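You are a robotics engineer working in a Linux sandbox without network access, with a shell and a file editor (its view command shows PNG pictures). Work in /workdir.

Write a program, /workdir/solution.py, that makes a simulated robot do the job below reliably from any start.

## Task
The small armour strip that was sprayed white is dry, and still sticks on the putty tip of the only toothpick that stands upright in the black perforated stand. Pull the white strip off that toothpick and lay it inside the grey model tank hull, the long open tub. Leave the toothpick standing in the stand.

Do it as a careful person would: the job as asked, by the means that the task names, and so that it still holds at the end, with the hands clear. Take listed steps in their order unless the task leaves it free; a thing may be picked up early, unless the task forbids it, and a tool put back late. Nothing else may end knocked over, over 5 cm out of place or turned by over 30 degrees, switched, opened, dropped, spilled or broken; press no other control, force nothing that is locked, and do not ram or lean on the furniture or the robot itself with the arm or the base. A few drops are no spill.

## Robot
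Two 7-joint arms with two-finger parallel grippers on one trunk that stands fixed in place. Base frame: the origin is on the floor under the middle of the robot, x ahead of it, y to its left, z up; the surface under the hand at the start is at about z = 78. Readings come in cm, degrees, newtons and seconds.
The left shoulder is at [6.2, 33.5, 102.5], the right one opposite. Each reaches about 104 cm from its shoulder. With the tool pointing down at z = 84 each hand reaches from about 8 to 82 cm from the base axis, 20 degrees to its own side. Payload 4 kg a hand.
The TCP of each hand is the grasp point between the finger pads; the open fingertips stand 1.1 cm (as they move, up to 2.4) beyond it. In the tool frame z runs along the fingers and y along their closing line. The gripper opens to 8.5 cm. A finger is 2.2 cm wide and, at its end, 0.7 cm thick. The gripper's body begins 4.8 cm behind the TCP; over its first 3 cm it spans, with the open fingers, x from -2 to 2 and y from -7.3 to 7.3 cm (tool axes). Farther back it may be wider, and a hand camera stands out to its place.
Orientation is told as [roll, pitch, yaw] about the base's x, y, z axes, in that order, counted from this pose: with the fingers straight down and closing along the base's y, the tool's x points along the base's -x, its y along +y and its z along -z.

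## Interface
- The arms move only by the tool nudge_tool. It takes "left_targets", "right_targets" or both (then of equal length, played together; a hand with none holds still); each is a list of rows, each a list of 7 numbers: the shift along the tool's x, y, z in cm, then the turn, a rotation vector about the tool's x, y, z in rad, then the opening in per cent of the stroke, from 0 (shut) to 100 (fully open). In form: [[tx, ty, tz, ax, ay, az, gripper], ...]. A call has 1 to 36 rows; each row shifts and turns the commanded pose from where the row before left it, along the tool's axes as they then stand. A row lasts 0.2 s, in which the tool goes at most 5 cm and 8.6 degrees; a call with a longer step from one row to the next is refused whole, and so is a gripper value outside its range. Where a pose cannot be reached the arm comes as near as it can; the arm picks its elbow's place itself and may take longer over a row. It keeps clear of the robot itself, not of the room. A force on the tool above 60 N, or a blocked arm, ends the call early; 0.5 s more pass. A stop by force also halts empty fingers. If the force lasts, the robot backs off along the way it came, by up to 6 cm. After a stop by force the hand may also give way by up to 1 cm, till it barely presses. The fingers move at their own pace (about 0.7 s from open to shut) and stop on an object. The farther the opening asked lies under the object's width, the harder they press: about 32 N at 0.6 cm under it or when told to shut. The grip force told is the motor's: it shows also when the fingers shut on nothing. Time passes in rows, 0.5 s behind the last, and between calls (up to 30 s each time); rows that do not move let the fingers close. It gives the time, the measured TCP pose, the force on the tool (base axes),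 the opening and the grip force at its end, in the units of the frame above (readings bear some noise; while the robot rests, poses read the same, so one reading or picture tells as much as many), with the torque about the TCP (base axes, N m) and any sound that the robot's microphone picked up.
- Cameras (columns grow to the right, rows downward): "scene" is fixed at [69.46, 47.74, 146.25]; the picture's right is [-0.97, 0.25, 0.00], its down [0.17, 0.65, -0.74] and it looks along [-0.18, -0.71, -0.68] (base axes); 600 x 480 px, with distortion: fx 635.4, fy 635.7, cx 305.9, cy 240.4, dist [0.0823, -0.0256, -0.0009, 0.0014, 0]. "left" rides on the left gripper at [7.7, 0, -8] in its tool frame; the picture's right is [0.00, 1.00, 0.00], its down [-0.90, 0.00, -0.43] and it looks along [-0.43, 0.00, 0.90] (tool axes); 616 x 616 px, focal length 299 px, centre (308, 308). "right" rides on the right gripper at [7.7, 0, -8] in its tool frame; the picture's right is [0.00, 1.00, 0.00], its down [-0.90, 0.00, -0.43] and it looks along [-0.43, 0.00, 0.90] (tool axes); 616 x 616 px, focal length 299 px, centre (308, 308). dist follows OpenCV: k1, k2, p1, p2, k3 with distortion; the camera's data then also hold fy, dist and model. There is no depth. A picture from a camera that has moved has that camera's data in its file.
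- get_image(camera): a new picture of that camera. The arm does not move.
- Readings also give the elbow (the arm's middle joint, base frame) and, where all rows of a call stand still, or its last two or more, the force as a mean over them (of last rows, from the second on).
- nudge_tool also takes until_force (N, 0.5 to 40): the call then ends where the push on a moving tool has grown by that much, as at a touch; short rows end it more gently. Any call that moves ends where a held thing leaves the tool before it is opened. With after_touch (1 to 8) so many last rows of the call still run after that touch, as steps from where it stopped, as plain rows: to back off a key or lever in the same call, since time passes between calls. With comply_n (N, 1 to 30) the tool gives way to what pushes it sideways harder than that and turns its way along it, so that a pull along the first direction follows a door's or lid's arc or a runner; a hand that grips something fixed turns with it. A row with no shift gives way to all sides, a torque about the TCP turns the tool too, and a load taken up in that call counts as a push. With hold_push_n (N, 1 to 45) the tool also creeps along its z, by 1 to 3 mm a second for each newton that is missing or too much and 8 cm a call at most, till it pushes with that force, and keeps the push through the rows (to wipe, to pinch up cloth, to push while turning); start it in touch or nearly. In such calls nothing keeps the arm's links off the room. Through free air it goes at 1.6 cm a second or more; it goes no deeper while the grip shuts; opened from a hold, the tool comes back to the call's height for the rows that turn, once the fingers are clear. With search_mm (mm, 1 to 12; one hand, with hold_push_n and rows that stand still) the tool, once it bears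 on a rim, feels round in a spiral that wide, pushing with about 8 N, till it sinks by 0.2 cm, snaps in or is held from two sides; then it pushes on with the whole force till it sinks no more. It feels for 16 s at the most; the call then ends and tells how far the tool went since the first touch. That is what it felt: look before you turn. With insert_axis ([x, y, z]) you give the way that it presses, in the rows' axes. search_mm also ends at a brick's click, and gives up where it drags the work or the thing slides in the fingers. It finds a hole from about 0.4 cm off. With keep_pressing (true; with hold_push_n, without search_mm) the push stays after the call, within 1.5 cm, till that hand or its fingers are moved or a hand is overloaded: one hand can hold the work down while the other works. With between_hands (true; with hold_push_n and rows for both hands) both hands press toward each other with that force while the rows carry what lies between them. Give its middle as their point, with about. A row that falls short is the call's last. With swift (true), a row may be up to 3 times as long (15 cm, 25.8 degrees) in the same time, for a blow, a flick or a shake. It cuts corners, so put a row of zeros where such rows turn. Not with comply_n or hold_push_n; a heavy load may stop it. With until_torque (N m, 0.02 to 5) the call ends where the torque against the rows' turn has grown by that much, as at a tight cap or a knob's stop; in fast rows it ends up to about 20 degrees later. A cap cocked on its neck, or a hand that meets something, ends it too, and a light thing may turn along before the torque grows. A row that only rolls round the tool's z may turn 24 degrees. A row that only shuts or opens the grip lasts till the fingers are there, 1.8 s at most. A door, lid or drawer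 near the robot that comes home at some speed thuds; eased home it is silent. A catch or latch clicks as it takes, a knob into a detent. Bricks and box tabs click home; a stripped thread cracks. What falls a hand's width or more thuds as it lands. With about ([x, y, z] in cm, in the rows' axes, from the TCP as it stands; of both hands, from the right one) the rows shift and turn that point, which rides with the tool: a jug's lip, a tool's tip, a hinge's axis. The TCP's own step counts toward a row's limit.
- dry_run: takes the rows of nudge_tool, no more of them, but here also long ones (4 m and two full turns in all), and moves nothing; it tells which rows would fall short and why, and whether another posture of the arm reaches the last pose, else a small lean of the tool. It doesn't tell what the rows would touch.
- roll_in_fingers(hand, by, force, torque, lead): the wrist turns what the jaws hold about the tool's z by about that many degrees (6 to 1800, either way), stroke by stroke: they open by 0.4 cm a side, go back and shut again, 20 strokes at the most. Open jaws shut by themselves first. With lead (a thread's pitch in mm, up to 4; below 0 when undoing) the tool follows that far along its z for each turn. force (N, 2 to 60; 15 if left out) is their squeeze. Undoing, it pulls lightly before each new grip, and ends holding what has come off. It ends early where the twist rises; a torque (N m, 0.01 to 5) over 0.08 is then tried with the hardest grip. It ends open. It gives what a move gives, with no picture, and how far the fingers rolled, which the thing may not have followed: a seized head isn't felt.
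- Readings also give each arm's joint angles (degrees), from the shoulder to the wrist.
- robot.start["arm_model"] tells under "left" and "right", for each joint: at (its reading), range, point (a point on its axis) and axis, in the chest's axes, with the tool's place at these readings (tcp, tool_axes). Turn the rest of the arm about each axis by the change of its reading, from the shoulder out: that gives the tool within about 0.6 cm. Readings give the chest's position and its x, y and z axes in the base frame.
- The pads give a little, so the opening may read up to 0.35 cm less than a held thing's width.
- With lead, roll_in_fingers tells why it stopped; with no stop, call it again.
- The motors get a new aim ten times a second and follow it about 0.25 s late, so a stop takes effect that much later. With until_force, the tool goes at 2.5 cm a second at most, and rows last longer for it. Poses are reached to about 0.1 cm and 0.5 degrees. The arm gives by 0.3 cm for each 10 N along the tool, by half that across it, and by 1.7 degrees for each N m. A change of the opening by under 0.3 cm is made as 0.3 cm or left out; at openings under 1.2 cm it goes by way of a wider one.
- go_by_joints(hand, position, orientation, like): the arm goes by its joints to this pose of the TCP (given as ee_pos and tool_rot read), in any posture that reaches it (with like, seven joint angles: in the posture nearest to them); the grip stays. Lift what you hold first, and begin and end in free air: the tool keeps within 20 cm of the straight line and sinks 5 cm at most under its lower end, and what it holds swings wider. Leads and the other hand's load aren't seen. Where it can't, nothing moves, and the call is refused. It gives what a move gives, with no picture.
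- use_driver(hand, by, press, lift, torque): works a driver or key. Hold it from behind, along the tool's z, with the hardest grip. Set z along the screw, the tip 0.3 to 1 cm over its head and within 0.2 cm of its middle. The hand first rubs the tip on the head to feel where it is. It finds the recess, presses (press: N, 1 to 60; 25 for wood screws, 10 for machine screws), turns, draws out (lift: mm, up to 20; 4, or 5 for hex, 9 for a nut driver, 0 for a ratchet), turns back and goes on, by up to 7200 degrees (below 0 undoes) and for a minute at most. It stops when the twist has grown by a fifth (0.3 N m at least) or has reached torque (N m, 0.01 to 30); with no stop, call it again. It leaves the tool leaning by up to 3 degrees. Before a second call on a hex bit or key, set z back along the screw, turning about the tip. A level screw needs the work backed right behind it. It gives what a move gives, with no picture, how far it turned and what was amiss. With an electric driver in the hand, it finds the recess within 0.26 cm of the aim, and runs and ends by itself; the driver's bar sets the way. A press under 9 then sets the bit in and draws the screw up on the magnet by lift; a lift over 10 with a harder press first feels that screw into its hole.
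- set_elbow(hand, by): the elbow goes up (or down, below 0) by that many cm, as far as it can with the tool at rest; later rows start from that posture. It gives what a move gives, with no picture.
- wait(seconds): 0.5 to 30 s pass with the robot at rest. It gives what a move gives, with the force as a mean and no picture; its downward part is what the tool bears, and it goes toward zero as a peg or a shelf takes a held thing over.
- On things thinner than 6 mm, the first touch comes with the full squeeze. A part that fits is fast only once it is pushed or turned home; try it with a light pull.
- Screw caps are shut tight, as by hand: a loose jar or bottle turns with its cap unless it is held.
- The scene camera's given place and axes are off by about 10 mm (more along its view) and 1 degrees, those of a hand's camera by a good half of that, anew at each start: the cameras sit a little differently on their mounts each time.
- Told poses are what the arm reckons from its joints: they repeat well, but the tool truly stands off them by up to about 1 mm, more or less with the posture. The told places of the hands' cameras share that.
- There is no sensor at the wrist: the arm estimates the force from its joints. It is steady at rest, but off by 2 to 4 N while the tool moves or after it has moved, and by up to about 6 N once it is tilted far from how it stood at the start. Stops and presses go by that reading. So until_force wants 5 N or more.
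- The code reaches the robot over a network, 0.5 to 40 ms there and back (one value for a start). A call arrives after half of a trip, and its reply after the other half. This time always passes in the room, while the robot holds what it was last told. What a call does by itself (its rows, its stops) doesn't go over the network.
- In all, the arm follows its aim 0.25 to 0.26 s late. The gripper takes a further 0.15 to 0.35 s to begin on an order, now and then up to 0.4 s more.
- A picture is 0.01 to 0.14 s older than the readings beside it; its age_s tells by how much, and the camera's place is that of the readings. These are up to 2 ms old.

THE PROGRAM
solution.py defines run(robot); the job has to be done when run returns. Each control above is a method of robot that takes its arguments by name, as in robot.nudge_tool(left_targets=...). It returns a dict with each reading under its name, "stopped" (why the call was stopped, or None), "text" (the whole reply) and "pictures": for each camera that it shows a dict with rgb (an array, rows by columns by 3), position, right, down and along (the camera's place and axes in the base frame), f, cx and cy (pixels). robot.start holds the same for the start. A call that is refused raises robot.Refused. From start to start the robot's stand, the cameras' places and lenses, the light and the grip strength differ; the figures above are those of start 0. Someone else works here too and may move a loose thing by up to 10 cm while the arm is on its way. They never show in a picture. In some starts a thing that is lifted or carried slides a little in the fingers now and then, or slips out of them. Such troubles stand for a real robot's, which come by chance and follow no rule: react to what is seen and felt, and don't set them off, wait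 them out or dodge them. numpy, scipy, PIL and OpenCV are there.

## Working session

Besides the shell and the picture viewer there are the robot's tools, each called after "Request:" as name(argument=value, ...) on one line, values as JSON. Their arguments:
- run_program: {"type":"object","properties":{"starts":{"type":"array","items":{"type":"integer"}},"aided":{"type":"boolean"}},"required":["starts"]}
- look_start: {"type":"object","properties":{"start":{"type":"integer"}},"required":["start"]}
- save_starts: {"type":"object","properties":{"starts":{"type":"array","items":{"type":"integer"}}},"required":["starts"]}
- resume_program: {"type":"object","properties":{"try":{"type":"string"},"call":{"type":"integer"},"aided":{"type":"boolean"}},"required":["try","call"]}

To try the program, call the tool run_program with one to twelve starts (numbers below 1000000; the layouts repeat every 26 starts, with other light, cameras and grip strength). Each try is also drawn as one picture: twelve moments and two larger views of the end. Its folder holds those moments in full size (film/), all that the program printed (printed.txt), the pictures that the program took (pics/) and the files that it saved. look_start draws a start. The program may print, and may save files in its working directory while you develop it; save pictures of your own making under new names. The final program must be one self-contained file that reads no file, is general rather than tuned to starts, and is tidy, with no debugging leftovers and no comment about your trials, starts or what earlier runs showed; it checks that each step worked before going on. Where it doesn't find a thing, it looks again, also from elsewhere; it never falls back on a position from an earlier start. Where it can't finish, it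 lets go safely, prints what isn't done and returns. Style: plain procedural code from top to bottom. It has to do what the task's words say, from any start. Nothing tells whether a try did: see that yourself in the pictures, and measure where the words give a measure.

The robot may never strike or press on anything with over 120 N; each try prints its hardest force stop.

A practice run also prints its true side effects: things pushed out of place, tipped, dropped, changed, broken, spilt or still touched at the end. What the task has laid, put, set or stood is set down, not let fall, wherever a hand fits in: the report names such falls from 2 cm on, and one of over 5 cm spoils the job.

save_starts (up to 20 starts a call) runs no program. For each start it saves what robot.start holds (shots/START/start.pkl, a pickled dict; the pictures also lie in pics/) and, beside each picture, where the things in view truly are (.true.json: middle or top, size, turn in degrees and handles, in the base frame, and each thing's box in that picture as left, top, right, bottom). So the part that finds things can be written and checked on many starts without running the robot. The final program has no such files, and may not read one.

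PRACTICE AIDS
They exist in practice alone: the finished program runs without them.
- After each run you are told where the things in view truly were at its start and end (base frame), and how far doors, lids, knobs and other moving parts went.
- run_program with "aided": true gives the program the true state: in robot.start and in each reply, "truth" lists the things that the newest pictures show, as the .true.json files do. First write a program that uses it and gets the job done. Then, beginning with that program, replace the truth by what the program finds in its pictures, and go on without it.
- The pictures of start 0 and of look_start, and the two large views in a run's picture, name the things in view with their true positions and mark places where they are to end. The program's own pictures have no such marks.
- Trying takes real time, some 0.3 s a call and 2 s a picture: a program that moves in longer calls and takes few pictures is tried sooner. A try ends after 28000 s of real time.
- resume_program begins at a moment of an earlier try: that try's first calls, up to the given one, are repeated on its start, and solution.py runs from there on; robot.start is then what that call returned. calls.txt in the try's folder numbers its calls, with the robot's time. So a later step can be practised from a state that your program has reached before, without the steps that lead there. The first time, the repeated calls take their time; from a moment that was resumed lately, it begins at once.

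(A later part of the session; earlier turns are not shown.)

View /workdir/m1.png

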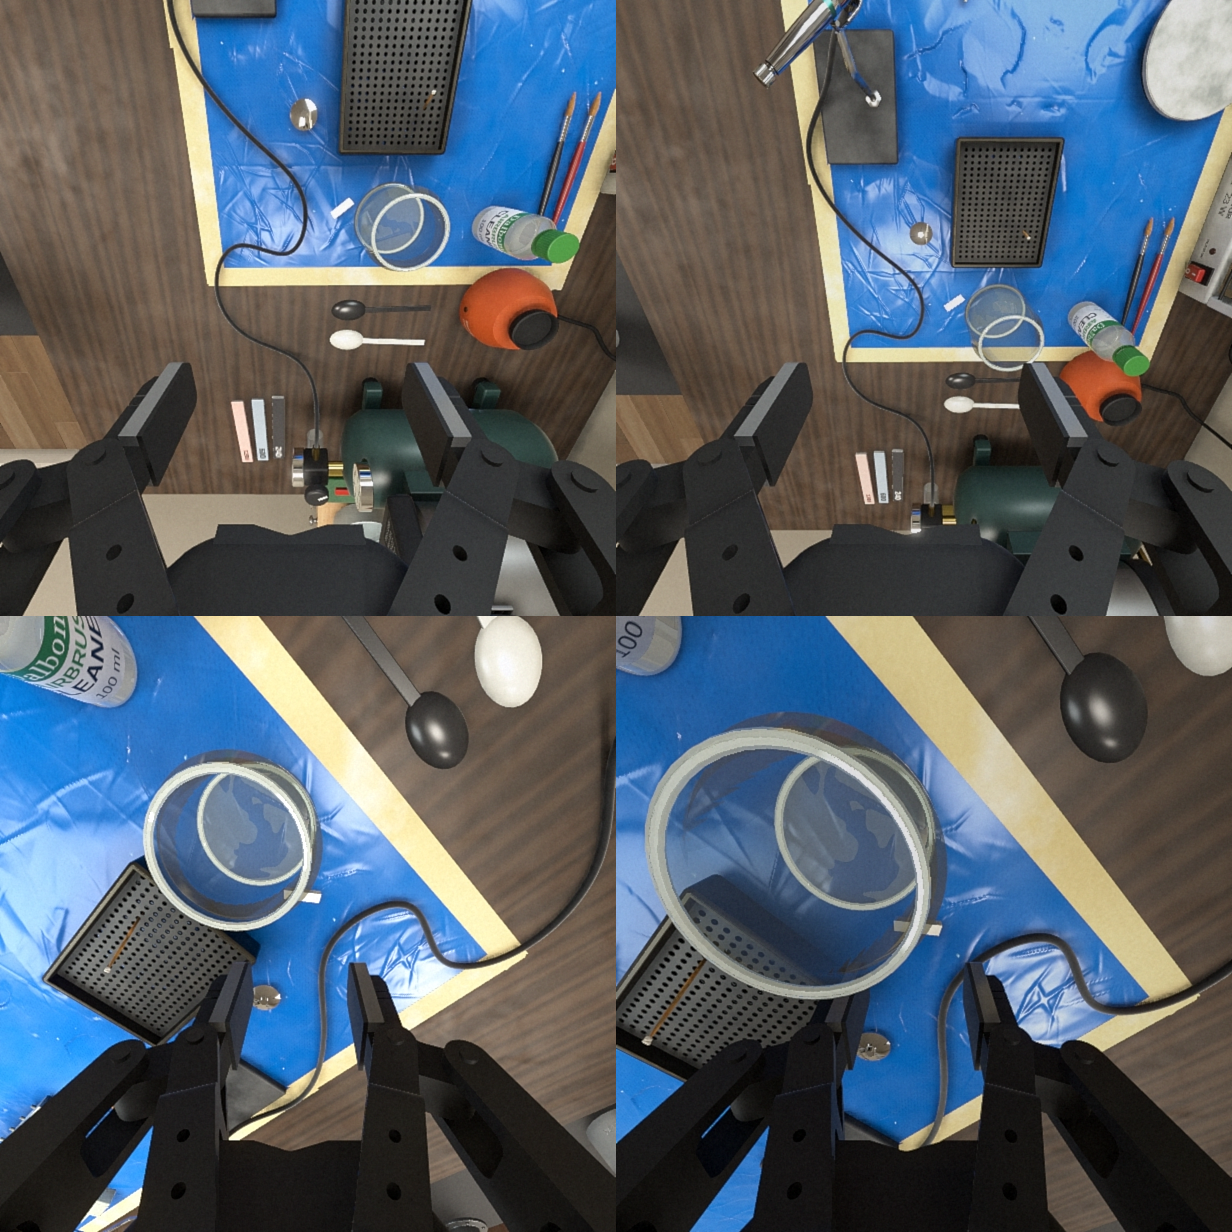

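```bash
cd /workdir && ls && cat p1_geo.py && cat p2_see.py
```

```text
cal.pkl
cal.py
cams.py
dev.py
e1.py
e2.py
e3.py
e4.py
e5.py
e6.py
e7.py
e8.py
e9.py
good_v1.py
good_v2.py
kin.py
lib.py
logv.py
m1.png
m2.png
m3.png
m4.png
mont.py
off.py
p1_geo.py
p2_see.py
p3_do.py
pics
runs
shots
solution.py
start0
summ.py
summ2.py
t1.py
views.pkl
zoom.py
import contextlib
import itertools

import cv2
import numpy as np
from scipy.ndimage import map_coordinates
from scipy.optimize import least_squares
from scipy.spatial.transform import Rotation

# Lengths are in cm and angles in degrees, in the base frame unless said otherwise.
UP = np.array([0.0, 0.0, 1.0])
TABLE = 78.0
SHOULDER = {"left": np.array([6.2, 33.5, 102.5]), "right": np.array([6.2, -33.5, 102.5])}
WRIST_BEHIND_TCP = 31.0
WRIST_REACH = 71.0
STROKE = 8.5

STRIP_LENGTH = 2.8
HULL_LENGTH, HULL_WIDTH, HULL_HEIGHT = 17.2, 5.4, 3.0
STAND_HEIGHT = 1.6

# The TCP's height for looking round, for crossing over tall things and for carrying the strip.
LOOKOUT_HEIGHT, CROSSING_HEIGHT, CARRY_HEIGHT = 106.0, 102.0, 92.0
# Places (x, y) from which each hand scans its side of the table, and its yaw there.
LOOKOUTS = {"left": [(53, 16), (50, 24), (54, 8), (44, 14), (54, 32)],
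            "right": [(58, -30), (58, -18), (56, -6), (48, 6), (38, -4), (36, -18), (36, -32), (44, -44),
                      (58, -42), (68, -30), (66, -18), (60, -4), (50, 16)]}
LOOKOUT_YAW = {"left": 0, "right": -90}
LEFT_REST = (34, 42)

HOVER = 5.5                          # over the place of setting down or picking up
GRIP_DEPTH, PINCH_DEPTH = 1.85, 1.7  # how far beyond the TCP the strip and the toothpick are held
SQUEEZED = STRIP_LENGTH - 0.33       # the opening asked for to hold the strip by its ends
PINCH_OPEN = 2.0
TOUCH = 6.0                          # N

# Edges of an open finger pad in the tool frame, y counted from the pad's inner face:
# start, end, a direction towards the brighter side, number of sample points.
PAD_EDGES = [
    ((1.1, 0.175, -2.43), (1.1, 0.175, 0.6), (0, 1, 0), 12),
    ((1.1, 0.69, -2.43), (1.1, 0.69, -0.5), (0, -1, 0), 8),
    ((1.1, 0.3, -2.63), (1.1, 0.57, -2.63), (0, 0, 1), 5),
    ((1.1, 0.03, 0.8), (1.1, 0.14, 0.8), (0, 0, 1), 3),
    ((0.7, 0.01, 1.09), (-0.8, 0.01, 1.09), (0, 0, 1), 10),
    ((-1.07, 0.01, 0.3), (-1.07, 0.01, -1.6), (-1, 0, 0), 8),
]


class Unfinished(Exception):
    """Raised with the reason why the job cannot go on."""


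class Slipped(Exception):
    """Raised when the strip has left the fingers."""


# ---------------------------------------------------------------- geometry

def unit(vector):
    return np.asarray(vector, float) / np.linalg.norm(vector)


def turn(axis, degrees):
    return Rotation.from_rotvec(unit(axis) * np.radians(degrees)).as_matrix()


def tool_axes(roll=0.0, pitch=0.0, yaw=0.0):
    """The tool's axes, as columns, for an orientation as the robot tells it."""
    return Rotation.from_euler("xyz", [roll, pitch, yaw], degrees=True).as_matrix() @ np.diag([-1.0, 1.0, -1.0])


def frame(z, x):
    """Axes with this z, and with an x as near to the given one as can be."""
    z = unit(z)
    x = unit(x - z * (x @ z))
    return np.column_stack([x, np.cross(z, x), z])


def in_reach(hand, position, axes):
    return np.linalg.norm(position - WRIST_BEHIND_TCP * axes[:, 2] - SHOULDER[hand]) < WRIST_REACH


def leaned(hand, position, axes):
    """The axes, leaned towards the shoulder just as far as the reach demands."""
    hinge = np.cross(UP, SHOULDER[hand] - position)
    for angle in range(0, 60, 2):
        if in_reach(hand, position, turn(hinge, angle) @ axes):
            break
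    return turn(hinge, angle) @ axes


def fingertip(gap):
    """How far the fingertips stand beyond the TCP at this opening."""
    return np.interp(gap, [0.0, 2.8, 4.5, 6.5, STROKE], [2.4, 2.35, 2.17, 1.75, 1.1])


# ---------------------------------------------------------------- cameras

def project(view, points):
    local = (np.asarray(points, float) - view["eye"]) @ view["axes"]
    return local[..., :2] / np.maximum(local[..., 2:], 1e-3) * view["f"] + view["centre"]


def ray(view, pixel):
    return unit(view["axes"] @ np.append((pixel - view["centre"]) / view["f"], 1.0))


def at_height(view, pixel, z):
    direction = ray(view, pixel)
    return view["eye"] + direction * (z - view["eye"][2]) / direction[2]


def sample(image, pixels):
    return map_coordinates(image, [pixels[..., 1], pixels[..., 0]], order=1, mode="nearest")


def mounted(view, mount):
    """The view with its camera placed by a mount, which is a place and axes in the tool frame."""
    position, axes = view["tool"]
    return dict(view, eye=position + axes @ mount[0], axes=axes @ mount[1])


def fit_mount(views):
    """Find the camera's true mount from the open finger pads; None if they don't fit.

    The pictures are averaged, which keeps the pads sharp and fades what lies behind them.
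    """
    first = views[0]
    position, axes = first["tool"]
    told_eye, told_axes = axes.T @ (first["eye"] - position), axes.T @ first["axes"]

    def camera(change):
        return dict(first, eye=told_eye + change[:3], axes=told_axes @ Rotation.from_rotvec(change[3:]).as_matrix())

    points, normals = [], []
    for side, (start, end, brighter, count) in itertools.product((-1, 1), PAD_EDGES):
        edge = (np.linspace(start, end, count) + [0, first["gap"] / 2, 0]) * [1, side, 1]
        a, b, c = project(camera(np.zeros(6)), [edge[0], edge[-1], edge[0] + np.multiply(brighter, [0.1, 0.1 * side, 0.1])])
        normal = unit([b[1] - a[1], a[0] - b[0]])
        points.extend(edge)
        normals.extend([normal * np.sign(normal @ (c - a))] * count)
    points, normals = np.array(points), np.array(normals)

    log_grey = np.mean([np.log(view["rgb"] + 12.0).mean(2) for view in views], 0)
    soft = cv2.GaussianBlur(log_grey, (0, 0), 1.2)
    across, along = np.arange(-1.3, 1.31, 0.1), np.arange(-2.0, 2.01, 0.1)
    shifts = np.stack(np.meshgrid(across, across, along), -1).reshape(-1, 1, 3)
    pixels = project(camera(np.zeros(6)), points - shifts)
    contrast = sample(soft, pixels + 2 * normals) - sample(soft, pixels - 2 * normals)
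    change = np.append(shifts[np.clip(contrast, -0.3, 0.6).mean(1).argmax(), 0], np.zeros(3))

    sharp = cv2.GaussianBlur(np.exp(log_grey), (0, 0), 0.7)
    for width in (3.0, 2.0):
        offsets = np.arange(-width, width + 0.01, 0.1)[:, None, None]
        pixels = project(camera(change), points) + offsets * normals
        steepest = (sample(sharp, pixels + 0.8 * normals) - sample(sharp, pixels - 0.8 * normals)).argmax(0)
        found = pixels[steepest, np.arange(len(points))]

        def misses(trial):
            return ((project(camera(trial), points) - found) * normals).sum(1)

        change = least_squares(lambda trial: np.r_[misses(trial) / 0.3, trial[:3] / 0.5, trial[3:] / 0.006],
                               change, loss="soft_l1").x
    if np.percentile(abs(misses(change)), 80) > 0.8:
        return None
    return camera(change)["eye"], camera(change)["axes"]


def clear_of_hand(view):
    """A mask of the pixels that the hand's own fingers and body don't cover."""
    position, axes = view["tool"]
    half, tip = view["gap"] / 2, fingertip(view["gap"])
    mask = np.ones(view["rgb"].shape[:2], np.uint8)
    boxes = [(2.2, -7.3, 7.3, -7.5, -5.5)]
    for side in (-1, 1):
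        boxes.append((1.2, side * (half - 0.1), side * (half + 1.3), tip - 4.5, tip + 0.1))
        boxes.append((1.7, side * (half - 0.1), side * (half + 2.8), -7.5, tip - 3.9))
        boxes.append((1.5, side * (half + 1.0), side * (half + 4.5), -7.5, tip - 6.5))
    for x, y0, y1, z0, z1 in boxes:
        corners = np.array(list(itertools.product((-x, x), (y0, y1), (z0, z1))))
        cv2.fillConvexPoly(mask, cv2.convexHull(project(view, position + corners @ axes.T).astype(np.int32)), 0)
    return mask


# ---------------------------------------------------------------- finding things

def white_blobs(view):
    """The outlines of all small, oblong, white patches that stand out from their surroundings."""
    if "blobs" in view:
        return view["blobs"]
    rgb = cv2.GaussianBlur(view["rgb"].astype(np.float32), (0, 0), 0.6)
    white, brightest = rgb.min(2), rgb.max(2)
    blobs = []
    for level in range(50, 250, 10):
        for contour in cv2.findContours((white > level).astype(np.uint8), cv2.RETR_LIST, cv2.CHAIN_APPROX_NONE)[0]:
            if not 20 < len(contour) < 300 or cv2.contourArea(contour, True) > 0:
                continue
            middle, sides, _ = cv2.minAreaRect(contour)
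            short, long = np.sort(sides) + 1
            if not 1.4 < long / short < 8 or cv2.contourArea(contour) < 0.68 * sides[0] * sides[1]:
                continue
            outline = contour[:, 0].astype(float)
            outward = (outline - middle) / np.maximum(np.linalg.norm(outline - middle, axis=1, keepdims=True), 1e-6)
            inner = (outline + 2 * np.array(middle)) / 3
            inside, around = np.median(sample(white, inner)), np.median(sample(white, outline + 6 * outward))
            if inside < around + 20 or inside < 0.7 * np.median(sample(brightest, inner)):
                continue
            off_middle = abs((level - around) / (inside - around) - 0.45)
            if off_middle < 0.3:
                blobs.append(dict(outline=outline, middle=np.array(middle), length=long, off_middle=off_middle))
    kept = []
    for blob in sorted(blobs, key=lambda blob: blob["off_middle"]):
        if all(np.linalg.norm(blob["middle"] - other["middle"]) > 0.25 * blob["length"] for other in kept):
            kept.append(blob)
    view["blobs"] = kept
    return kept


def blob_near(view, point, tolerance):
    """The white blob of the strip's size that is seen nearest to a point, or None."""
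    scale = view["f"] / ((point - view["eye"]) @ view["axes"][:, 2])
    pixel = project(view, point)
    near = [blob for blob in white_blobs(view) if np.linalg.norm(blob["middle"] - pixel) < tolerance * scale
            and 0.55 < blob["length"] / scale / STRIP_LENGTH < 1.5]
    return min(near, key=lambda blob: np.linalg.norm(blob["middle"] - pixel), default=None)


def meeting_point(sightings):
    """The point nearest to the sight lines of some (view, blob) pairs, and its greatest distance from them."""
    across = [np.eye(3) - np.outer(*[ray(view, blob["middle"])] * 2) for view, blob in sightings]
    eyes = [view["eye"] for view, _ in sightings]
    point = np.linalg.lstsq(sum(across), sum(a @ eye for a, eye in zip(across, eyes)), rcond=None)[0]
    return point, max(np.linalg.norm(a @ (point - eye)) for a, eye in zip(across, eyes))


def fit_strip(sightings):
    """Fit a short bar to the outlines in two or more (view, blob) pairs."""
    angles = np.linspace(0, 2 * np.pi, 24, endpoint=False)
    circle = np.column_stack([np.cos(angles), np.sin(angles)])
    extents = [(blob["outline"] @ circle.T).max(0) + 0.4 for _, blob in sightings]

    def misses(bar):
        section = bar[6] * circle @ frame(bar[3:6], UP)[:, :2].T
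        corners = bar[:3] + np.vstack([section + bar[3:6], section - bar[3:6]])
        return np.concatenate([((project(view, corners) @ circle.T).max(0) - extent)
                               * np.linalg.norm(bar[:3] - view["eye"]) / view["f"]
                               for (view, _), extent in zip(sightings, extents)])

    centre = meeting_point(sightings)[0]
    view, blob = sightings[0]
    lengthwise = np.linalg.svd(blob["outline"] - blob["middle"], full_matrices=False)[2][0]
    half = unit(at_height(view, blob["middle"] + lengthwise, centre[2]) - at_height(view, blob["middle"], centre[2]))
    bar = least_squares(misses, np.r_[centre, half * STRIP_LENGTH / 2, 0.4]).x
    return dict(centre=bar[:3], axis=unit(bar[3:6]), length=2 * np.linalg.norm(bar[3:6]), width=2 * abs(bar[6]),
                misfit=np.sqrt(np.mean(misses(bar) ** 2)), sightings=sightings)


def is_strip(bar):
    return (abs(bar["length"] - STRIP_LENGTH) < 0.5 and 0.4 < bar["width"] < 1.2 and abs(bar["axis"][2]) < 0.6
            and bar["misfit"] < 0.15)


def white_bars(views):
    """All white things of the strip's shape that two of the views agree on, the best fit first."""
    bars = []
    for first, second in itertools.combinations(views, 2):
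        if np.linalg.norm(first["eye"] - second["eye"]) < 6:
            continue
        for one, other in itertools.product(white_blobs(first), white_blobs(second)):
            sightings = [(first, one), (second, other)]
            point, miss = meeting_point(sightings)
            if miss > 0.25 or not TABLE - 1.5 < point[2] < TABLE + 12:
                continue
            if all(1.5 < blob["length"] * ((point - view["eye"]) @ view["axes"][:, 2]) / view["f"] < 5 for view, blob in sightings):
                bars.append(fit_strip(sightings))
    return sorted(filter(is_strip, bars), key=lambda bar: bar["misfit"])


def is_over_stand(views, point):
    """Whether some view shows a dark, colourless plate with a regular grid of holes near under the point."""
    offsets = (np.arange(64) - 31.5) * 0.1
    x, y = np.meshgrid(point[0] + offsets, point[1] + offsets)
    plate = np.stack([x, y, np.full_like(x, TABLE + STAND_HEIGHT)], -1)
    frequency = np.hypot(*np.meshgrid(*[np.fft.fftfreq(64, 0.1)] * 2))
    for view in views:
        pixels = project(view, plate).astype(np.float32)
        rgb = cv2.remap(view["rgb"], pixels, None, cv2.INTER_LINEAR).astype(np.float32)
        dark = (rgb.max(2) < 190) & (np.ptp(rgb, axis=2) < 0.3 * rgb.max(2) + 8)
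        dark &= cv2.remap(clear_of_hand(view), pixels, None, cv2.INTER_NEAREST) > 0
        if dark.mean() < 0.5:
            continue
        grey = np.log(rgb.mean(2) + 10)
        texture = np.clip(grey - cv2.medianBlur(grey, 5), -0.3, 0.3) * dark
        spectrum = abs(np.fft.fft2(texture * np.outer(*[np.hanning(64)] * 2)))
        if spectrum[(frequency > 1.2) & (frequency < 2.5)].max() > 28:
            return True
    return False


def shows_something_pale(views, point):
    """Whether most of the views that have the point in sight show something paler there than around it."""
    angles = np.linspace(0, 2 * np.pi, 16, endpoint=False)
    circle = np.column_stack([np.cos(angles), np.sin(angles), np.zeros(16)])
    votes = []
    for view in views:
        inner, ring = project(view, point + 0.3 * circle), project(view, point + 2.0 * circle)
        if map_coordinates(clear_of_hand(view), ring.T[::-1], order=0).all():
            white = view["rgb"].min(2).astype(np.float32)
            votes.append(np.percentile(sample(white, inner), 75) > 1.15 * np.median(sample(white, ring)) + 20)
    return len(votes) > 0 and np.mean(votes) >= 0.5


def toothpick_plane(view, top, foot, slack):
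    """The normal of the plane through the camera and a thin brown line near top-foot; None if there is none."""
    rgb = cv2.GaussianBlur(view["rgb"].astype(np.float32), (0, 0), 1.2)
    brown = np.clip((rgb[..., 0] - rgb[..., 2]) / (rgb[..., 0] + rgb[..., 2] + 20), 0, None)
    a, b = project(view, [top, foot])
    across = unit([b[1] - a[1], a[0] - b[0]])
    scale = view["f"] / ((top - view["eye"]) @ view["axes"][:, 2])
    shifts = np.arange(-slack * scale, slack * scale, 0.5)
    shift_a, shift_b = (grid.reshape(-1, 1, 1) for grid in np.meshgrid(shifts, shifts))
    share = np.linspace(0, 1, 25)[:, None]
    pixels = (a + shift_a * across) * (1 - share) + (b + shift_b * across) * share
    beside = (0.15 * scale + 2.5) * across
    ridge = sample(brown, pixels) - np.maximum(sample(brown, pixels + beside), sample(brown, pixels - beside))
    score = np.clip(ridge, 0, None).mean(1)
    if score.max() < 0.04:
        return None
    line = pixels[score.argmax()]
    return unit(np.cross(ray(view, line[0]), ray(view, line[-1])))


def fit_toothpick(views, strip):
    """The toothpick under the strip, from two views: its point nearest the strip's middle, and its upward direction."""
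    centre = strip["centre"]
    up = unit(UP - strip["axis"] * strip["axis"][2])
    foot = centre - up * (centre[2] - TABLE - STAND_HEIGHT) / up[2]
    normals = [toothpick_plane(view, centre - up, foot, 1.8) for view in views]
    if any(normal is None for normal in normals):
        return None
    direction = unit(np.cross(*normals))
    direction *= np.sign(direction[2])
    top = np.linalg.solve([*normals, direction], [*(n @ view["eye"] for n, view in zip(normals, views)), direction @ centre])
    if direction[2] < np.cos(np.radians(30)) or np.linalg.norm(top - centre) > STRIP_LENGTH / 2:
        return None
    return dict(top=top, up=direction)


def find_hull(views, around, radius):
    """The hull as a grey rectangle within radius of a point: its middle and lengthwise direction; or None.

    Only the tub's own plan is grey both in a top view at the rim's height and in one at the table's.
    """
    step = 0.15
    offsets = np.arange(-radius - HULL_LENGTH / 2 - 2, radius + HULL_LENGTH / 2 + 2, step)
    x, y = np.meshgrid(around[0] + offsets, around[1] + offsets)
    total, count = np.zeros(x.shape, np.float32), np.zeros(x.shape, np.float32)
    for view in views:
        rgb = cv2.GaussianBlur(view["rgb"].astype(np.float32), (0, 0), 0.7)
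        grey = np.clip(np.minimum((rgb.min(2) / (rgb.max(2) + 1) - 0.62) / 0.08, rgb.max(2) / 10 - 4), -1, 1)
        seen, value = 1, 1
        for z in (TABLE + 0.4, TABLE + HULL_HEIGHT):
            pixels = project(view, np.stack([x, y, np.full_like(x, z)], -1)).astype(np.float32)
            seen = seen * cv2.remap(clear_of_hand(view), pixels, None, cv2.INTER_NEAREST)
            value = np.minimum(value, cv2.remap(grey, pixels, None, cv2.INTER_LINEAR))
        total += seen * value
        count += seen
    layers = np.dstack([total / np.maximum(count, 1), count > 0])
    near = (np.hypot(x - around[0], y - around[1]) < radius).astype(np.uint8)

    def match(angle):
        matrix = cv2.getRotationMatrix2D((len(offsets) / 2, len(offsets) / 2), angle, 1)
        turned = cv2.warpAffine(layers, matrix, x.shape)

        def greyness(length, width, along=0.0, across=0.0):
            size = int(length / step) | 1, int(width / step) | 1
            mean = cv2.boxFilter(turned, -1, size, borderType=cv2.BORDER_CONSTANT)
            return np.roll(mean[..., 0] / np.maximum(mean[..., 1], 0.6), (round(across / step), round(along / step)), (0, 1))

        sides = [greyness(HULL_LENGTH, 1.2, across=sign * (HULL_WIDTH / 2 + 0.6)) for sign in (-1, 1)]
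        ends = [greyness(1.2, HULL_WIDTH, along=sign * (HULL_LENGTH / 2 + 0.6)) for sign in (-1, 1)]
        scores = greyness(HULL_LENGTH, HULL_WIDTH) - 0.4 * np.maximum(*sides) - 0.2 * sum(sides) - 0.1 * sum(ends)
        _, score, _, spot = cv2.minMaxLoc(scores, near)
        return (score, angle, *cv2.invertAffineTransform(matrix) @ [*spot, 1])

    angle = max(match(angle) for angle in range(0, 180, 5))[1]
    score, angle, *spot = max(match(angle + change) for change in np.arange(-3, 3.1, 0.5))
    if score < 1.15:
        return None
    return dict(centre=np.append(around[:2] + offsets[0] + np.array(spot) * step, TABLE), axis=turn(UP, angle)[:, 0])


def is_inside(hull, point):
    offset = (point - hull["centre"]) * [1, 1, 0]
    along = offset @ hull["axis"]
    return abs(along) < HULL_LENGTH / 2 - 1 and np.linalg.norm(offset - along * hull["axis"]) < HULL_WIDTH / 2 - 0.2
```

```bash
cd /workdir && cat p3_do.py && cat dev.py && cat logv.py off.py
```

```text
# ---------------------------------------------------------------- moving and looking
# A rig is a dict of the robot, its latest readings and what has been learned in this run.

def pose(rig, hand):
    return np.array(rig["now"][hand + "_ee_pos"], float), tool_axes(*rig["now"][hand + "_tool_rot"])


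def gap(rig, hand):
    return rig["now"][hand + "_finger_gap"]


def holds_strip(rig):
    return rig["opening"]["right"] == SQUEEZED and SQUEEZED + 0.1 < gap(rig, "right") < STRIP_LENGTH + 0.4


def send(rig, hand, steps, **options):
    """Play rows of shift and turn at the hand's present opening; the reason for a stop, or None."""
    rows = [[*map(float, step), 100 * rig["opening"][hand] / STROKE] for step in steps]
    for first in range(0, len(rows), 36):
        rig["now"] = rig["robot"].nudge_tool(**{hand + "_targets": rows[first:first + 36]}, **options)
        if rig["now"]["stopped"]:
            break
    return rig["now"]["stopped"]


def move(rig, hand, target, axes=None, step=3.0, touch=None):
    """Go straight to a pose, or with touch only till that force is felt; whether something was touched."""
    position, present = pose(rig, hand)
    rotation = Rotation.from_matrix(present.T @ (present if axes is None else axes)).as_rotvec()
    shift = present.T @ (target - position)
    count = int(max(np.linalg.norm(shift) / step, np.degrees(np.linalg.norm(rotation)) / 7)) + 1
    steps = [[*Rotation.from_rotvec(-rotation * k / count).apply(shift / count), *rotation / count] for k in range(count)]
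    stopped = send(rig, hand, steps + [np.zeros(6)], **({"until_force": touch} if touch else {}))
    if stopped and "left the tool" in stopped:
        if hand == "right":
            raise Slipped()
        return move(rig, hand, target, axes, step, touch)
    if stopped and not touch:
        raise Unfinished(f"the {hand} arm was stopped ({stopped})")
    if not stopped and np.linalg.norm(pose(rig, hand)[0] - target) > 1.0:
        raise Unfinished(f"the {hand} hand can't reach {np.round(target, 1)}")
    return bool(stopped)


def move_leaning(rig, hand, target, axes, **options):
    return move(rig, hand, target, leaned(hand, target, axes), **options)


def set_opening(rig, hand, width):
    rig["opening"][hand] = width
    send(rig, hand, [np.zeros(6)] * 4)


def back_out(rig, hand, distance):
    position, axes = pose(rig, hand)
    move(rig, hand, position - distance * axes[:, 2], step=1.0)


def rise(rig, hand, height):
    position, axes = pose(rig, hand)
    if position[2] < height - 0.5:
        move_leaning(rig, hand, np.append(position[:2], height), axes)


def go_to_lookout(rig, hand, x, y):
    move_leaning(rig, hand, np.array([x, y, LOOKOUT_HEIGHT]), tool_axes(yaw=LOOKOUT_YAW[hand]))


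def as_view(rig, hand, picture):
    return dict(rgb=picture["rgb"], f=picture["f"], centre=np.array([picture["cx"], picture["cy"]]) - 0.5,
                eye=np.array(picture["position"], float),
                axes=np.column_stack([picture["right"], picture["down"], picture["along"]]),
                tool=pose(rig, hand), gap=gap(rig, hand))


def look(rig, hand):
    view = as_view(rig, hand, rig["robot"].get_image(camera=hand)["pictures"][hand])
    return mounted(view, rig["mount"][hand]) if hand in rig["mount"] else view


# ---------------------------------------------------------------- surveying the table

def calibrate(rig, hand):
    """Find the hand camera's true mount; the views taken for it."""
    views = [as_view(rig, hand, rig["robot"].start["pictures"][hand])] if gap(rig, hand) > STROKE - 0.1 else []
    for spot in LOOKOUTS[hand][:5]:
        go_to_lookout(rig, hand, *spot)
        views.append(look(rig, hand))
        mount = fit_mount(views) if len(views) >= 3 else None
        if mount:
            rig["mount"][hand] = mount
            views = [mounted(view, mount) for view in views]
            rig["first views"] += views
            return views
    raise Unfinished(f"the {hand} camera doesn't show its finger pads clearly")


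def search_hull(rig, views=()):
    """Find the hull with the left camera, from one lookout after another, and rest the left hand."""
    middle = np.array([62.0, 5.0])
    hull = find_hull(views, middle, 35) if views else None
    for spot in LOOKOUTS["left"]:
        if hull:
            break
        go_to_lookout(rig, "left", *spot)
        hull = find_hull([look(rig, "left")], middle, 35)
    go_to_lookout(rig, "left", *LEFT_REST)
    if not hull:
        raise Unfinished("the tank hull wasn't found")
    return hull


def is_raised(strip):
    return strip["centre"][2] > TABLE + STAND_HEIGHT + 3


def search_strip(rig, views=()):
    """Find the strip with the right camera, from one lookout after another.

    It is on its toothpick over the stand or, once pulled, may lie where nothing pale was at first.
    """
    views, spots = list(views), list(LOOKOUTS["right"])
    while True:
        for bar in white_bars(views[-3:]):
            if is_raised(bar):
                if is_over_stand(views[-3:], bar["centre"]):
                    return bar
            elif (rig["pulled"] and not shows_something_pale(rig["first views"], bar["centre"])
                  and all(np.linalg.norm(bar["centre"] - other) > 2 for other in rig["ruled out"])):
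                return bar
        if not spots:
            raise Unfinished("the white strip wasn't found")
        go_to_lookout(rig, "right", *spots.pop(0))
        views.append(look(rig, "right"))


# ---------------------------------------------------------------- taking the strip off the toothpick

def leftward(strip, up):
    """The direction square to the strip and to up that points to the left arm's side."""
    side = unit(np.cross(up, strip["axis"]))
    return side * np.sign(side[1])


def grasp_pose(strip, toothpick):
    """The right hand's pose that takes the strip by its ends, slanted so that the left hand has room under it."""
    up = unit(toothpick["up"] - strip["axis"] * (strip["axis"] @ toothpick["up"]))
    slant = np.radians(35)
    axes = frame(leftward(strip, up) * np.sin(slant) - up * np.cos(slant), up)
    return strip["centre"] - GRIP_DEPTH * axes[:, 2], axes


def grip_on_toothpick(rig, strip):
    """Measure the strip and its toothpick from close by and grip the strip; both, or None if it didn't work."""
    views = []
    for swing in (35, -35):
        side = turn(UP, swing) @ leftward(strip, UP)
        position = strip["centre"] + 5 * UP + 4 * side
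        if not views:
            move_leaning(rig, "right", np.append(position[:2], CROSSING_HEIGHT), frame(-UP, side))
        if move_leaning(rig, "right", position, frame(-UP, side), touch=2 * TOUCH):
            return None
        views.append(look(rig, "right"))
    sightings = [(view, blob_near(view, strip["centre"], 1.5)) for view in views]
    if any(blob is None for _, blob in sightings):
        return None
    strip = dict(fit_strip(sightings), axis=strip["axis"])
    toothpick = fit_toothpick(views, strip) if is_strip(strip) else None
    if not toothpick:
        return None

    position, axes = grasp_pose(strip, toothpick)
    move(rig, "right", position - 4 * axes[:, 2] + 2 * UP, axes)
    rig["opening"]["right"] = STRIP_LENGTH + 1.6
    move(rig, "right", position - 3 * axes[:, 2], axes)
    view = look(rig, "right")
    blob = blob_near(view, strip["centre"], 0.5)
    strip = fit_strip(sightings + [(view, blob)]) if blob else None
    if not strip or not is_strip(strip):
        return None

    move(rig, "right", *grasp_pose(strip, toothpick), step=1.0)
    set_opening(rig, "right", SQUEEZED)
    return (strip, toothpick) if holds_strip(rig) else None


def pinch_pose(strip, toothpick):
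    """The left hand's pose that pinches the toothpick between the stand and the strip."""
    up, slant = toothpick["up"], np.radians(28)
    for swing in range(46):
        axes = frame(-turn(up, swing) @ leftward(strip, up) * np.cos(slant) - up * np.sin(slant), up)
        position = toothpick["top"] - 2.7 * up - PINCH_DEPTH * axes[:, 2]
        if in_reach("left", position, axes):
            return position, axes
    raise Unfinished("the toothpick is out of the left hand's reach")


def sight_toothpick(rig, toothpick, slack):
    """The left camera's place and the normal of the plane in which it sees the toothpick, or None for that."""
    view = look(rig, "left")
    top, up = toothpick["top"], toothpick["up"]
    foot = top - up * (top[2] - TABLE - STAND_HEIGHT - 0.2) / up[2]
    return view["eye"], toothpick_plane(view, top - 1.2 * up, foot, slack)


def pinch_toothpick(rig, toothpick, position, axes):
    """Line the left fingers up with the toothpick by sight and pinch it."""
    for distance in (4.0, 5.5, 7.0):
        move(rig, "left", position - distance * axes[:, 2], axes, step=1.0)
        eye, normal = sight_toothpick(rig, toothpick, 0.9)
        if normal is None:
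            continue
        sideways = normal @ (eye - position - PINCH_DEPTH * axes[:, 2]) / (normal @ axes[:, 1])
        aim = position + sideways * axes[:, 1]
        move(rig, "left", aim - 3 * axes[:, 2], axes, step=1.0)
        if not move(rig, "left", aim, axes, step=0.5, touch=2 * TOUCH):
            set_opening(rig, "left", 0.0)
            if 0.08 < gap(rig, "left") < 0.5:
                return
            set_opening(rig, "left", PINCH_OPEN)
    raise Unfinished("the left hand couldn't get hold of the toothpick")


def pull_off(rig, strip, toothpick):
    """Hold the toothpick down with the left hand, pull the strip off with the right, and take the left hand away."""
    position, axes = pinch_pose(strip, toothpick)
    route = [(np.array([52.0, 8.0, LOOKOUT_HEIGHT]), tool_axes(yaw=80)),
             (np.array([position[0] - 12, position[1] + 22, LOOKOUT_HEIGHT - 2]), axes),
             (position - 14 * axes[:, 2] + 10 * UP, axes),
             (position - 7 * axes[:, 2], axes)]
    rig["opening"]["left"] = PINCH_OPEN
    for waypoint in route:
        move(rig, "left", *waypoint)
    pinch_toothpick(rig, toothpick, position, axes)

    rig["pulled"] = True
    gripped = pose(rig, "right")[0]
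    with contextlib.suppress(Slipped):
        move(rig, "right", gripped + 0.7 * toothpick["up"], step=0.15)
        move(rig, "right", gripped + 3.0 * toothpick["up"], step=1.0)

    set_opening(rig, "left", PINCH_OPEN)
    for distance in (5.0, 2.0):
        back_out(rig, "left", distance)
        rig["toothpick stands"] = sight_toothpick(rig, toothpick, 1.5)[1] is not None
        if rig["toothpick stands"]:
            break
    for waypoint in reversed(route):
        move(rig, "left", *waypoint)
    rig["opening"]["left"] = STROKE


# ---------------------------------------------------------------- picking up, carrying and laying

def downward_pose(spot, along):
    """The right hand's most upright pose that closes along a direction and has the TCP 1.4 cm behind a spot."""
    across = unit(np.cross(along, UP))
    across *= np.sign(across[0] + across[1])
    leans = sorted(itertools.product(range(-34, 35, 2), repeat=2), key=lambda lean: lean[0] ** 2 + 3 * lean[1] ** 2)
    for sideways, lengthwise in leans:
        axes = turn(np.cross(across, UP), sideways) @ turn(across, lengthwise) @ frame(-UP, across)
        position = spot - 1.4 * axes[:, 2]
        if in_reach("right", position + HOVER * UP, axes):
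            return position, axes
    raise Unfinished(f"{np.round(spot, 1)} is out of the right hand's reach")


def pick_up(rig, strip):
    """Take a fallen strip by its ends from where it lies; whether that worked."""
    position, axes = downward_pose(strip["centre"] + 0.6 * UP, strip["axis"])
    rig["opening"]["right"] = STRIP_LENGTH + 1.4
    move_leaning(rig, "right", np.append(position[:2], CROSSING_HEIGHT), axes)
    sightings = []
    for height in (2 * HOVER, HOVER):
        if move_leaning(rig, "right", position + height * UP, axes, touch=2 * TOUCH):
            return False
        view = look(rig, "right")
        sightings.append((view, blob_near(view, strip["centre"], 1.2)))
    sightings = [(view, blob) for view, blob in sightings if blob]
    strip_now = fit_strip(strip["sightings"] + sightings)
    if not sightings or not is_strip(strip_now):
        rig["ruled out"].append(strip["centre"])
        return False

    position, axes = downward_pose(strip_now["centre"] + 0.6 * UP, strip_now["axis"])
    for aside in (0.0, 0.7, -0.7):
        aim = position + aside * axes[:, 0]
        move(rig, "right", aim + 3 * UP, axes, step=1.0)
        move(rig, "right", aim - 1.2 * UP, axes, step=0.3, touch=TOUCH)
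        reached = pose(rig, "right")[0]
        move(rig, "right", reached + 0.25 * UP)
        if reached[2] < position[2] + 0.3:
            set_opening(rig, "right", SQUEEZED)
            if holds_strip(rig):
                move(rig, "right", reached + 3 * UP, step=0.5)
            return holds_strip(rig)
    return False


def laying_pose(hull):
    """The pose with the fingertips at the hull's floor, a little to the near side of its middle."""
    along = hull["axis"] * np.sign(hull["axis"] @ (hull["centre"] - SHOULDER["right"]))
    return downward_pose(hull["centre"] - 1.5 * along + 1.6 * UP, along)


def carry(rig, hull, height):
    """Raise the strip, turn the hand for laying it, and bring it up to the hull from the far side."""
    position, axes = laying_pose(hull)
    rise(rig, "right", height)
    start = pose(rig, "right")[0]
    move_leaning(rig, "right", start, axes)
    approach = position + [4.0, -8.0, 0.0] if height < CROSSING_HEIGHT else position
    move_leaning(rig, "right", np.append(approach[:2], height), axes)


def lay_in_hull(rig, hull):
    """Check the hull's place from just over it, set the strip down on its floor and let go; the hull as last seen."""
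    for _ in range(5):
        position, axes = laying_pose(hull)
        move(rig, "right", position + HOVER * UP, axes)
        seen = find_hull([look(rig, "right")], hull["centre"], 13)
        if not seen:
            rise(rig, "right", CARRY_HEIGHT + 4)
            seen = find_hull([look(rig, "right")], hull["centre"], 16)
            if not seen:
                raise Unfinished("the hull is no longer seen")
        shifted, hull = np.linalg.norm(seen["centre"] - hull["centre"]) > 1.5, seen
        if shifted:
            continue
        position, axes = laying_pose(hull)
        move(rig, "right", position + (HOVER - 1) * UP, axes)
        touched = move(rig, "right", position - 1.0 * UP, axes, step=0.4, touch=TOUCH)
        reached = pose(rig, "right")[0]
        if not holds_strip(rig):
            raise Slipped()
        if touched and reached[2] < position[2] + 1.0:
            move(rig, "right", reached + 0.15 * UP)
            set_opening(rig, "right", STRIP_LENGTH + 1.0)
            return hull
    raise Unfinished("the strip couldn't be lowered to the hull's floor")


def lies_in_hull(rig, hull):
    """Back the opened hand out, looking for the strip on the hull's floor: first in the hand's shade, then from higher up.

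    Where glare turns the whole floor white, it has to do that the hull is seen around the place of letting go.
    """
    position, axes = pose(rig, "right")
    spot = position + GRIP_DEPTH * axes[:, 2]
    seen = glare = False
    for distance in (2.5, HOVER - 2.5, 3.0):
        back_out(rig, "right", distance)
        view = look(rig, "right")
        blob = blob_near(view, spot, 2.5)
        if blob:
            spot, seen = at_height(view, blob["middle"], TABLE + 0.7), True
        floor = project(view, spot + np.outer([-3.0, -2.5, 2.5, 3.0], hull["axis"]))
        glare = glare or sample(view["rgb"].min(2).astype(np.float32), floor).max() > 225
        hull_now = find_hull([view], hull["centre"], 13) if distance > 2.5 else None
        if seen and hull_now:
            break
    return (seen or glare) and is_inside(hull_now or hull, spot)


def clear_right_hand(rig):
    """Take the empty right hand up from wherever it is, and open it."""
    set_opening(rig, "right", max(rig["opening"]["right"], STRIP_LENGTH + 1.0))
    if pose(rig, "right")[0][2] < TABLE + 8:
        back_out(rig, "right", 4.0)
    rise(rig, "right", CROSSING_HEIGHT)
    rig["opening"]["right"] = STROKE


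def let_go(rig):
    """Free both hands; a strip that is being carried is first set down."""
    failures = (Unfinished, Slipped, rig["robot"].Refused)
    with contextlib.suppress(*failures):
        if pose(rig, "left")[0][2] < CARRY_HEIGHT:
            set_opening(rig, "left", PINCH_OPEN)
            back_out(rig, "left", 6.0)
    with contextlib.suppress(*failures):
        if rig["pulled"] and holds_strip(rig):
            beside = pose(rig, "right")[0] + [0.0, 4.0, 0.0]
            move(rig, "right", beside, touch=TOUCH)
            move(rig, "right", np.append(beside[:2], TABLE + 1), step=0.5, touch=TOUCH)
    with contextlib.suppress(*failures):
        clear_right_hand(rig)


# ---------------------------------------------------------------- the job

def move_strip_to_hull(rig):
    hull = search_hull(rig, calibrate(rig, "left"))
    views = calibrate(rig, "right")
    for _ in range(6):
        with contextlib.suppress(Slipped):
            strip = search_strip(rig, views)
            if is_raised(strip):
                gripped = grip_on_toothpick(rig, strip)
                if gripped:
                    pull_off(rig, *gripped)
            elif rig["laid"] and is_inside(hull, strip["centre"]):
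                return
            else:
                pick_up(rig, strip)
            if rig["pulled"]:
                hull = search_hull(rig)
            if holds_strip(rig):
                carry(rig, hull, CARRY_HEIGHT if is_raised(strip) else CROSSING_HEIGHT)
                hull = lay_in_hull(rig, hull)
                rig["laid"] = True
                if lies_in_hull(rig, hull):
                    rise(rig, "right", CARRY_HEIGHT)
                    return
        clear_right_hand(rig)
        views = []
    raise Unfinished("the strip couldn't be brought into the hull in six attempts")


def run(robot):
    rig = {"robot": robot, "now": robot.start, "opening": {"left": STROKE, "right": STROKE}, "mount": {},
           "first views": [], "ruled out": [], "pulled": False, "laid": False, "toothpick stands": True}
    try:
        move_strip_to_hull(rig)
        print("The strip lies in the hull.")
    except (Unfinished, robot.Refused) as reason:
        let_go(rig)
        state = ("was let go in the hull, but isn't seen there" if rig["laid"]
                 else "isn't in the hull" if rig["pulled"] else "is still on its toothpick")
        print(f"Not done: the strip {state}; {reason}.")
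    if not rig["toothpick stands"]:
        print("Not done: the toothpick wasn't seen standing after the pull.")


import pickle
_log=[]; _look=look; _run=run
def look(rig,hand):
    v=_look(rig,hand); import sys
    _log.append(dict(v,hand=hand,t=rig['now']['t'],by=sys._getframe(1).f_code.co_name,mount=rig['mount'].get(hand))); return v
_set=set_opening
def set_opening(rig,hand,w):
    _set(rig,hand,w)
    if w<2.7 and w!=PINCH_OPEN: print(hand[0],'gap',gap(rig,hand),'pop' if 'pop' in rig['now']['text'] else '',end='; ')
def run(robot):
    try: _run(robot)
    finally: pickle.dump(_log,open('log.pkl','wb'))
_ss=search_strip
def search_strip(rig,views=()):
    if rig['pulled']: print('\nLOST',rig['now']['t'],pose(rig,'right')[0],end=' ')
    b=_ss(rig,views)
    if rig['pulled']: print('found',rig['now']['t'],b['centre'].round(1),b['axis'].round(2),round(b['length'],2),end='; ')
    return b
_mv=move
def move(rig,hand,*a,**k):
    r=_mv(rig,hand,*a,**k)
    if k.get('touch') and hand=='right' and r: print('touch',round(pose(rig,hand)[0][2],2),end='; ')
    return r
_bn=blob_near
def blob_near(view,p,tol):
    b=_bn(view,p,tol); import sys
    if sys._getframe(1).f_code.co_name=='lies_in_hull': print('Y' if b else 'n',end='')
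    return b
import pickle,cv2,numpy as np
def L(run): return pickle.load(open(f'runs/{run}/log.pkl','rb'))
def get(run,tag,cam=None): return [e for e in L(run) if e['tag']==tag and (cam is None or e['cam']==cam)][0]
def sheet(ims,out,cols,scale=1):
    ims=[cv2.resize(np.ascontiguousarray(i),None,fx=scale,fy=scale,interpolation=cv2.INTER_CUBIC if scale>1 else cv2.INTER_AREA) for i in ims]
    while len(ims)%cols: ims.append(ims[0]*0)
    cv2.imwrite(out,np.vstack([np.hstack(ims[i:i+cols]) for i in range(0,len(ims),cols)])[:,:,::-1])
import pickle,time
exec(open('p1_geo.py').read()+open('p2_see.py').read())
from logv import *
np.set_printoptions(precision=2,suppress=True,linewidth=200)
RUNS=['012_start%d'%i for i in range(3)]+['013_start%d'%i for i in range(3,11)]
def mk(e):
    c=e['pic']
    return dict(rgb=c['rgb'],f=c['f'],centre=np.array([c['cx'],c['cy']])-.5,eye=np.array(c['position'],float),axes=np.column_stack([c['right'],c['down'],c['along']]),tool=e['pose'],gap=e['gap'],tag=e['tag'],cam=e['cam'],truth=e['truth'])
def views(run):
    V=[mk(e) for e in L(run)]; M={}
    for h in('left','right'): M[h]=fit_mount([v for v in V if v['cam']==h and v['gap']>8.3][:3])
    return {(v['tag'],v['cam'][0]):mounted(v,M[v['cam']]) for v in V},M
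def T(v,name): return [t for t in v['truth'] if t['name']==name]
```

```bash
cd /workdir && ls runs | tail -30 && ls runs/016_start11 && cat runs/016_start11/calls.txt | cut -c1-260 | sed -n 30,50p; cat runs/016_start11/printed.txt; cat runs/016_start17/calls.txt | cut -c1-260 | sed -n 36,80p; cat runs/016_start17/printed.txt
```

```text
006_start0
007_start0
008_start0
009_start0
010_start0
011_start0
012_start0
012_start1
012_start2
013_start10
013_start3
013_start4
013_start5
013_start6
013_start7
013_start8
013_start9
014_start0
014_start1
014_start2
015_start6
015_start9
016_start11
016_start12
016_start13
016_start14
016_start15
016_start16
016_start17
016_start9
calls.txt
film
film.png
log.pkl
pics
printed.txt
solution.py
30 49.7 s nudge_tool
31 51.4 s nudge_tool
32 54.0 s nudge_tool
33 54.1 s get_image
34 55.0 s nudge_tool
35 56.7 s nudge_tool
36 58.6 s nudge_tool
37 61.3 s nudge_tool
38 64.4 s nudge_tool
39 64.4 s get_image
40 68.1 s nudge_tool
41 69.2 s nudge_tool
42 70.9 s nudge_tool
43 72.4 s nudge_tool
44 73.9 s nudge_tool
45 76.2 s nudge_tool
46 76.2 s get_image
47 77.9 s nudge_tool
48 78.0 s get_image
49 82.9 s nudge_tool
50 88.0 s nudge_tool
r gap 2.76 ; l gap 0.2 ; 
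LOST 73.9 [ 67.22 -17.39 102.09] found 77.9 [ 62.2 -26.8  77.9] [-0.65 -0.65 -0.39] 2.99; 
LOST 101.9 [ 62.24 -26.79 102.03] Not done: the strip isn't in the hull; the white strip wasn't found.
36 57.0 s nudge_tool
37 59.7 s nudge_tool
38 62.8 s nudge_tool
39 62.8 s get_image
40 66.3 s nudge_tool
41 67.4 s nudge_tool
42 70.7 s nudge_tool
43 73.2 s nudge_tool
44 74.4 s nudge_tool
45 75.9 s nudge_tool
46 77.6 s nudge_tool
47 81.3 s nudge_tool
48 81.3 s get_image
49 83.0 s nudge_tool
50 83.0 s get_image
51 84.9 s nudge_tool
52 85.0 s get_image
53 87.0 s nudge_tool
54 87.0 s get_image
55 89.5 s nudge_tool
56 94.5 s nudge_tool
57 94.5 s get_image
58 97.5 s nudge_tool
59 97.5 s get_image
60 98.9 s nudge_tool
61 102.2 s nudge_tool
62 103.1 s nudge_tool
63 105.0 s nudge_tool
64 106.9 s nudge_tool
65 109.8 s nudge_tool
66 109.9 s get_image
67 113.5 s nudge_tool
68 115.6 s nudge_tool
69 117.5 s nudge_tool
70 119.8 s nudge_tool
71 121.6 s nudge_tool
72 123.1 s nudge_tool
73 125.0 s nudge_tool
74 128.9 s nudge_tool
75 128.9 s get_image
76 130.5 s nudge_tool
77 130.5 s get_image
78 132.4 s nudge_tool
79 132.4 s get_image
80 134.5 s nudge_tool
r gap 2.75 ; l gap 0.2 ; 
LOST 77.6 [ 63.65  13.75 102.06] found 87.0 [41.6 10.5 78.4] [ 0.58 -0.79  0.19] 2.66; touch 80.25; r gap 2.75 ; 
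LOST 125.0 [ 62.81  15.71 101.97] found 136.4 [54.6 14.8 78.3] [-0.97 -0.16  0.2 ] 2.81; touch 80.3; r gap 2.75 ; Not done: the strip isn't in the hull; the left hand can't reach [ 53.  16. 106.].
```

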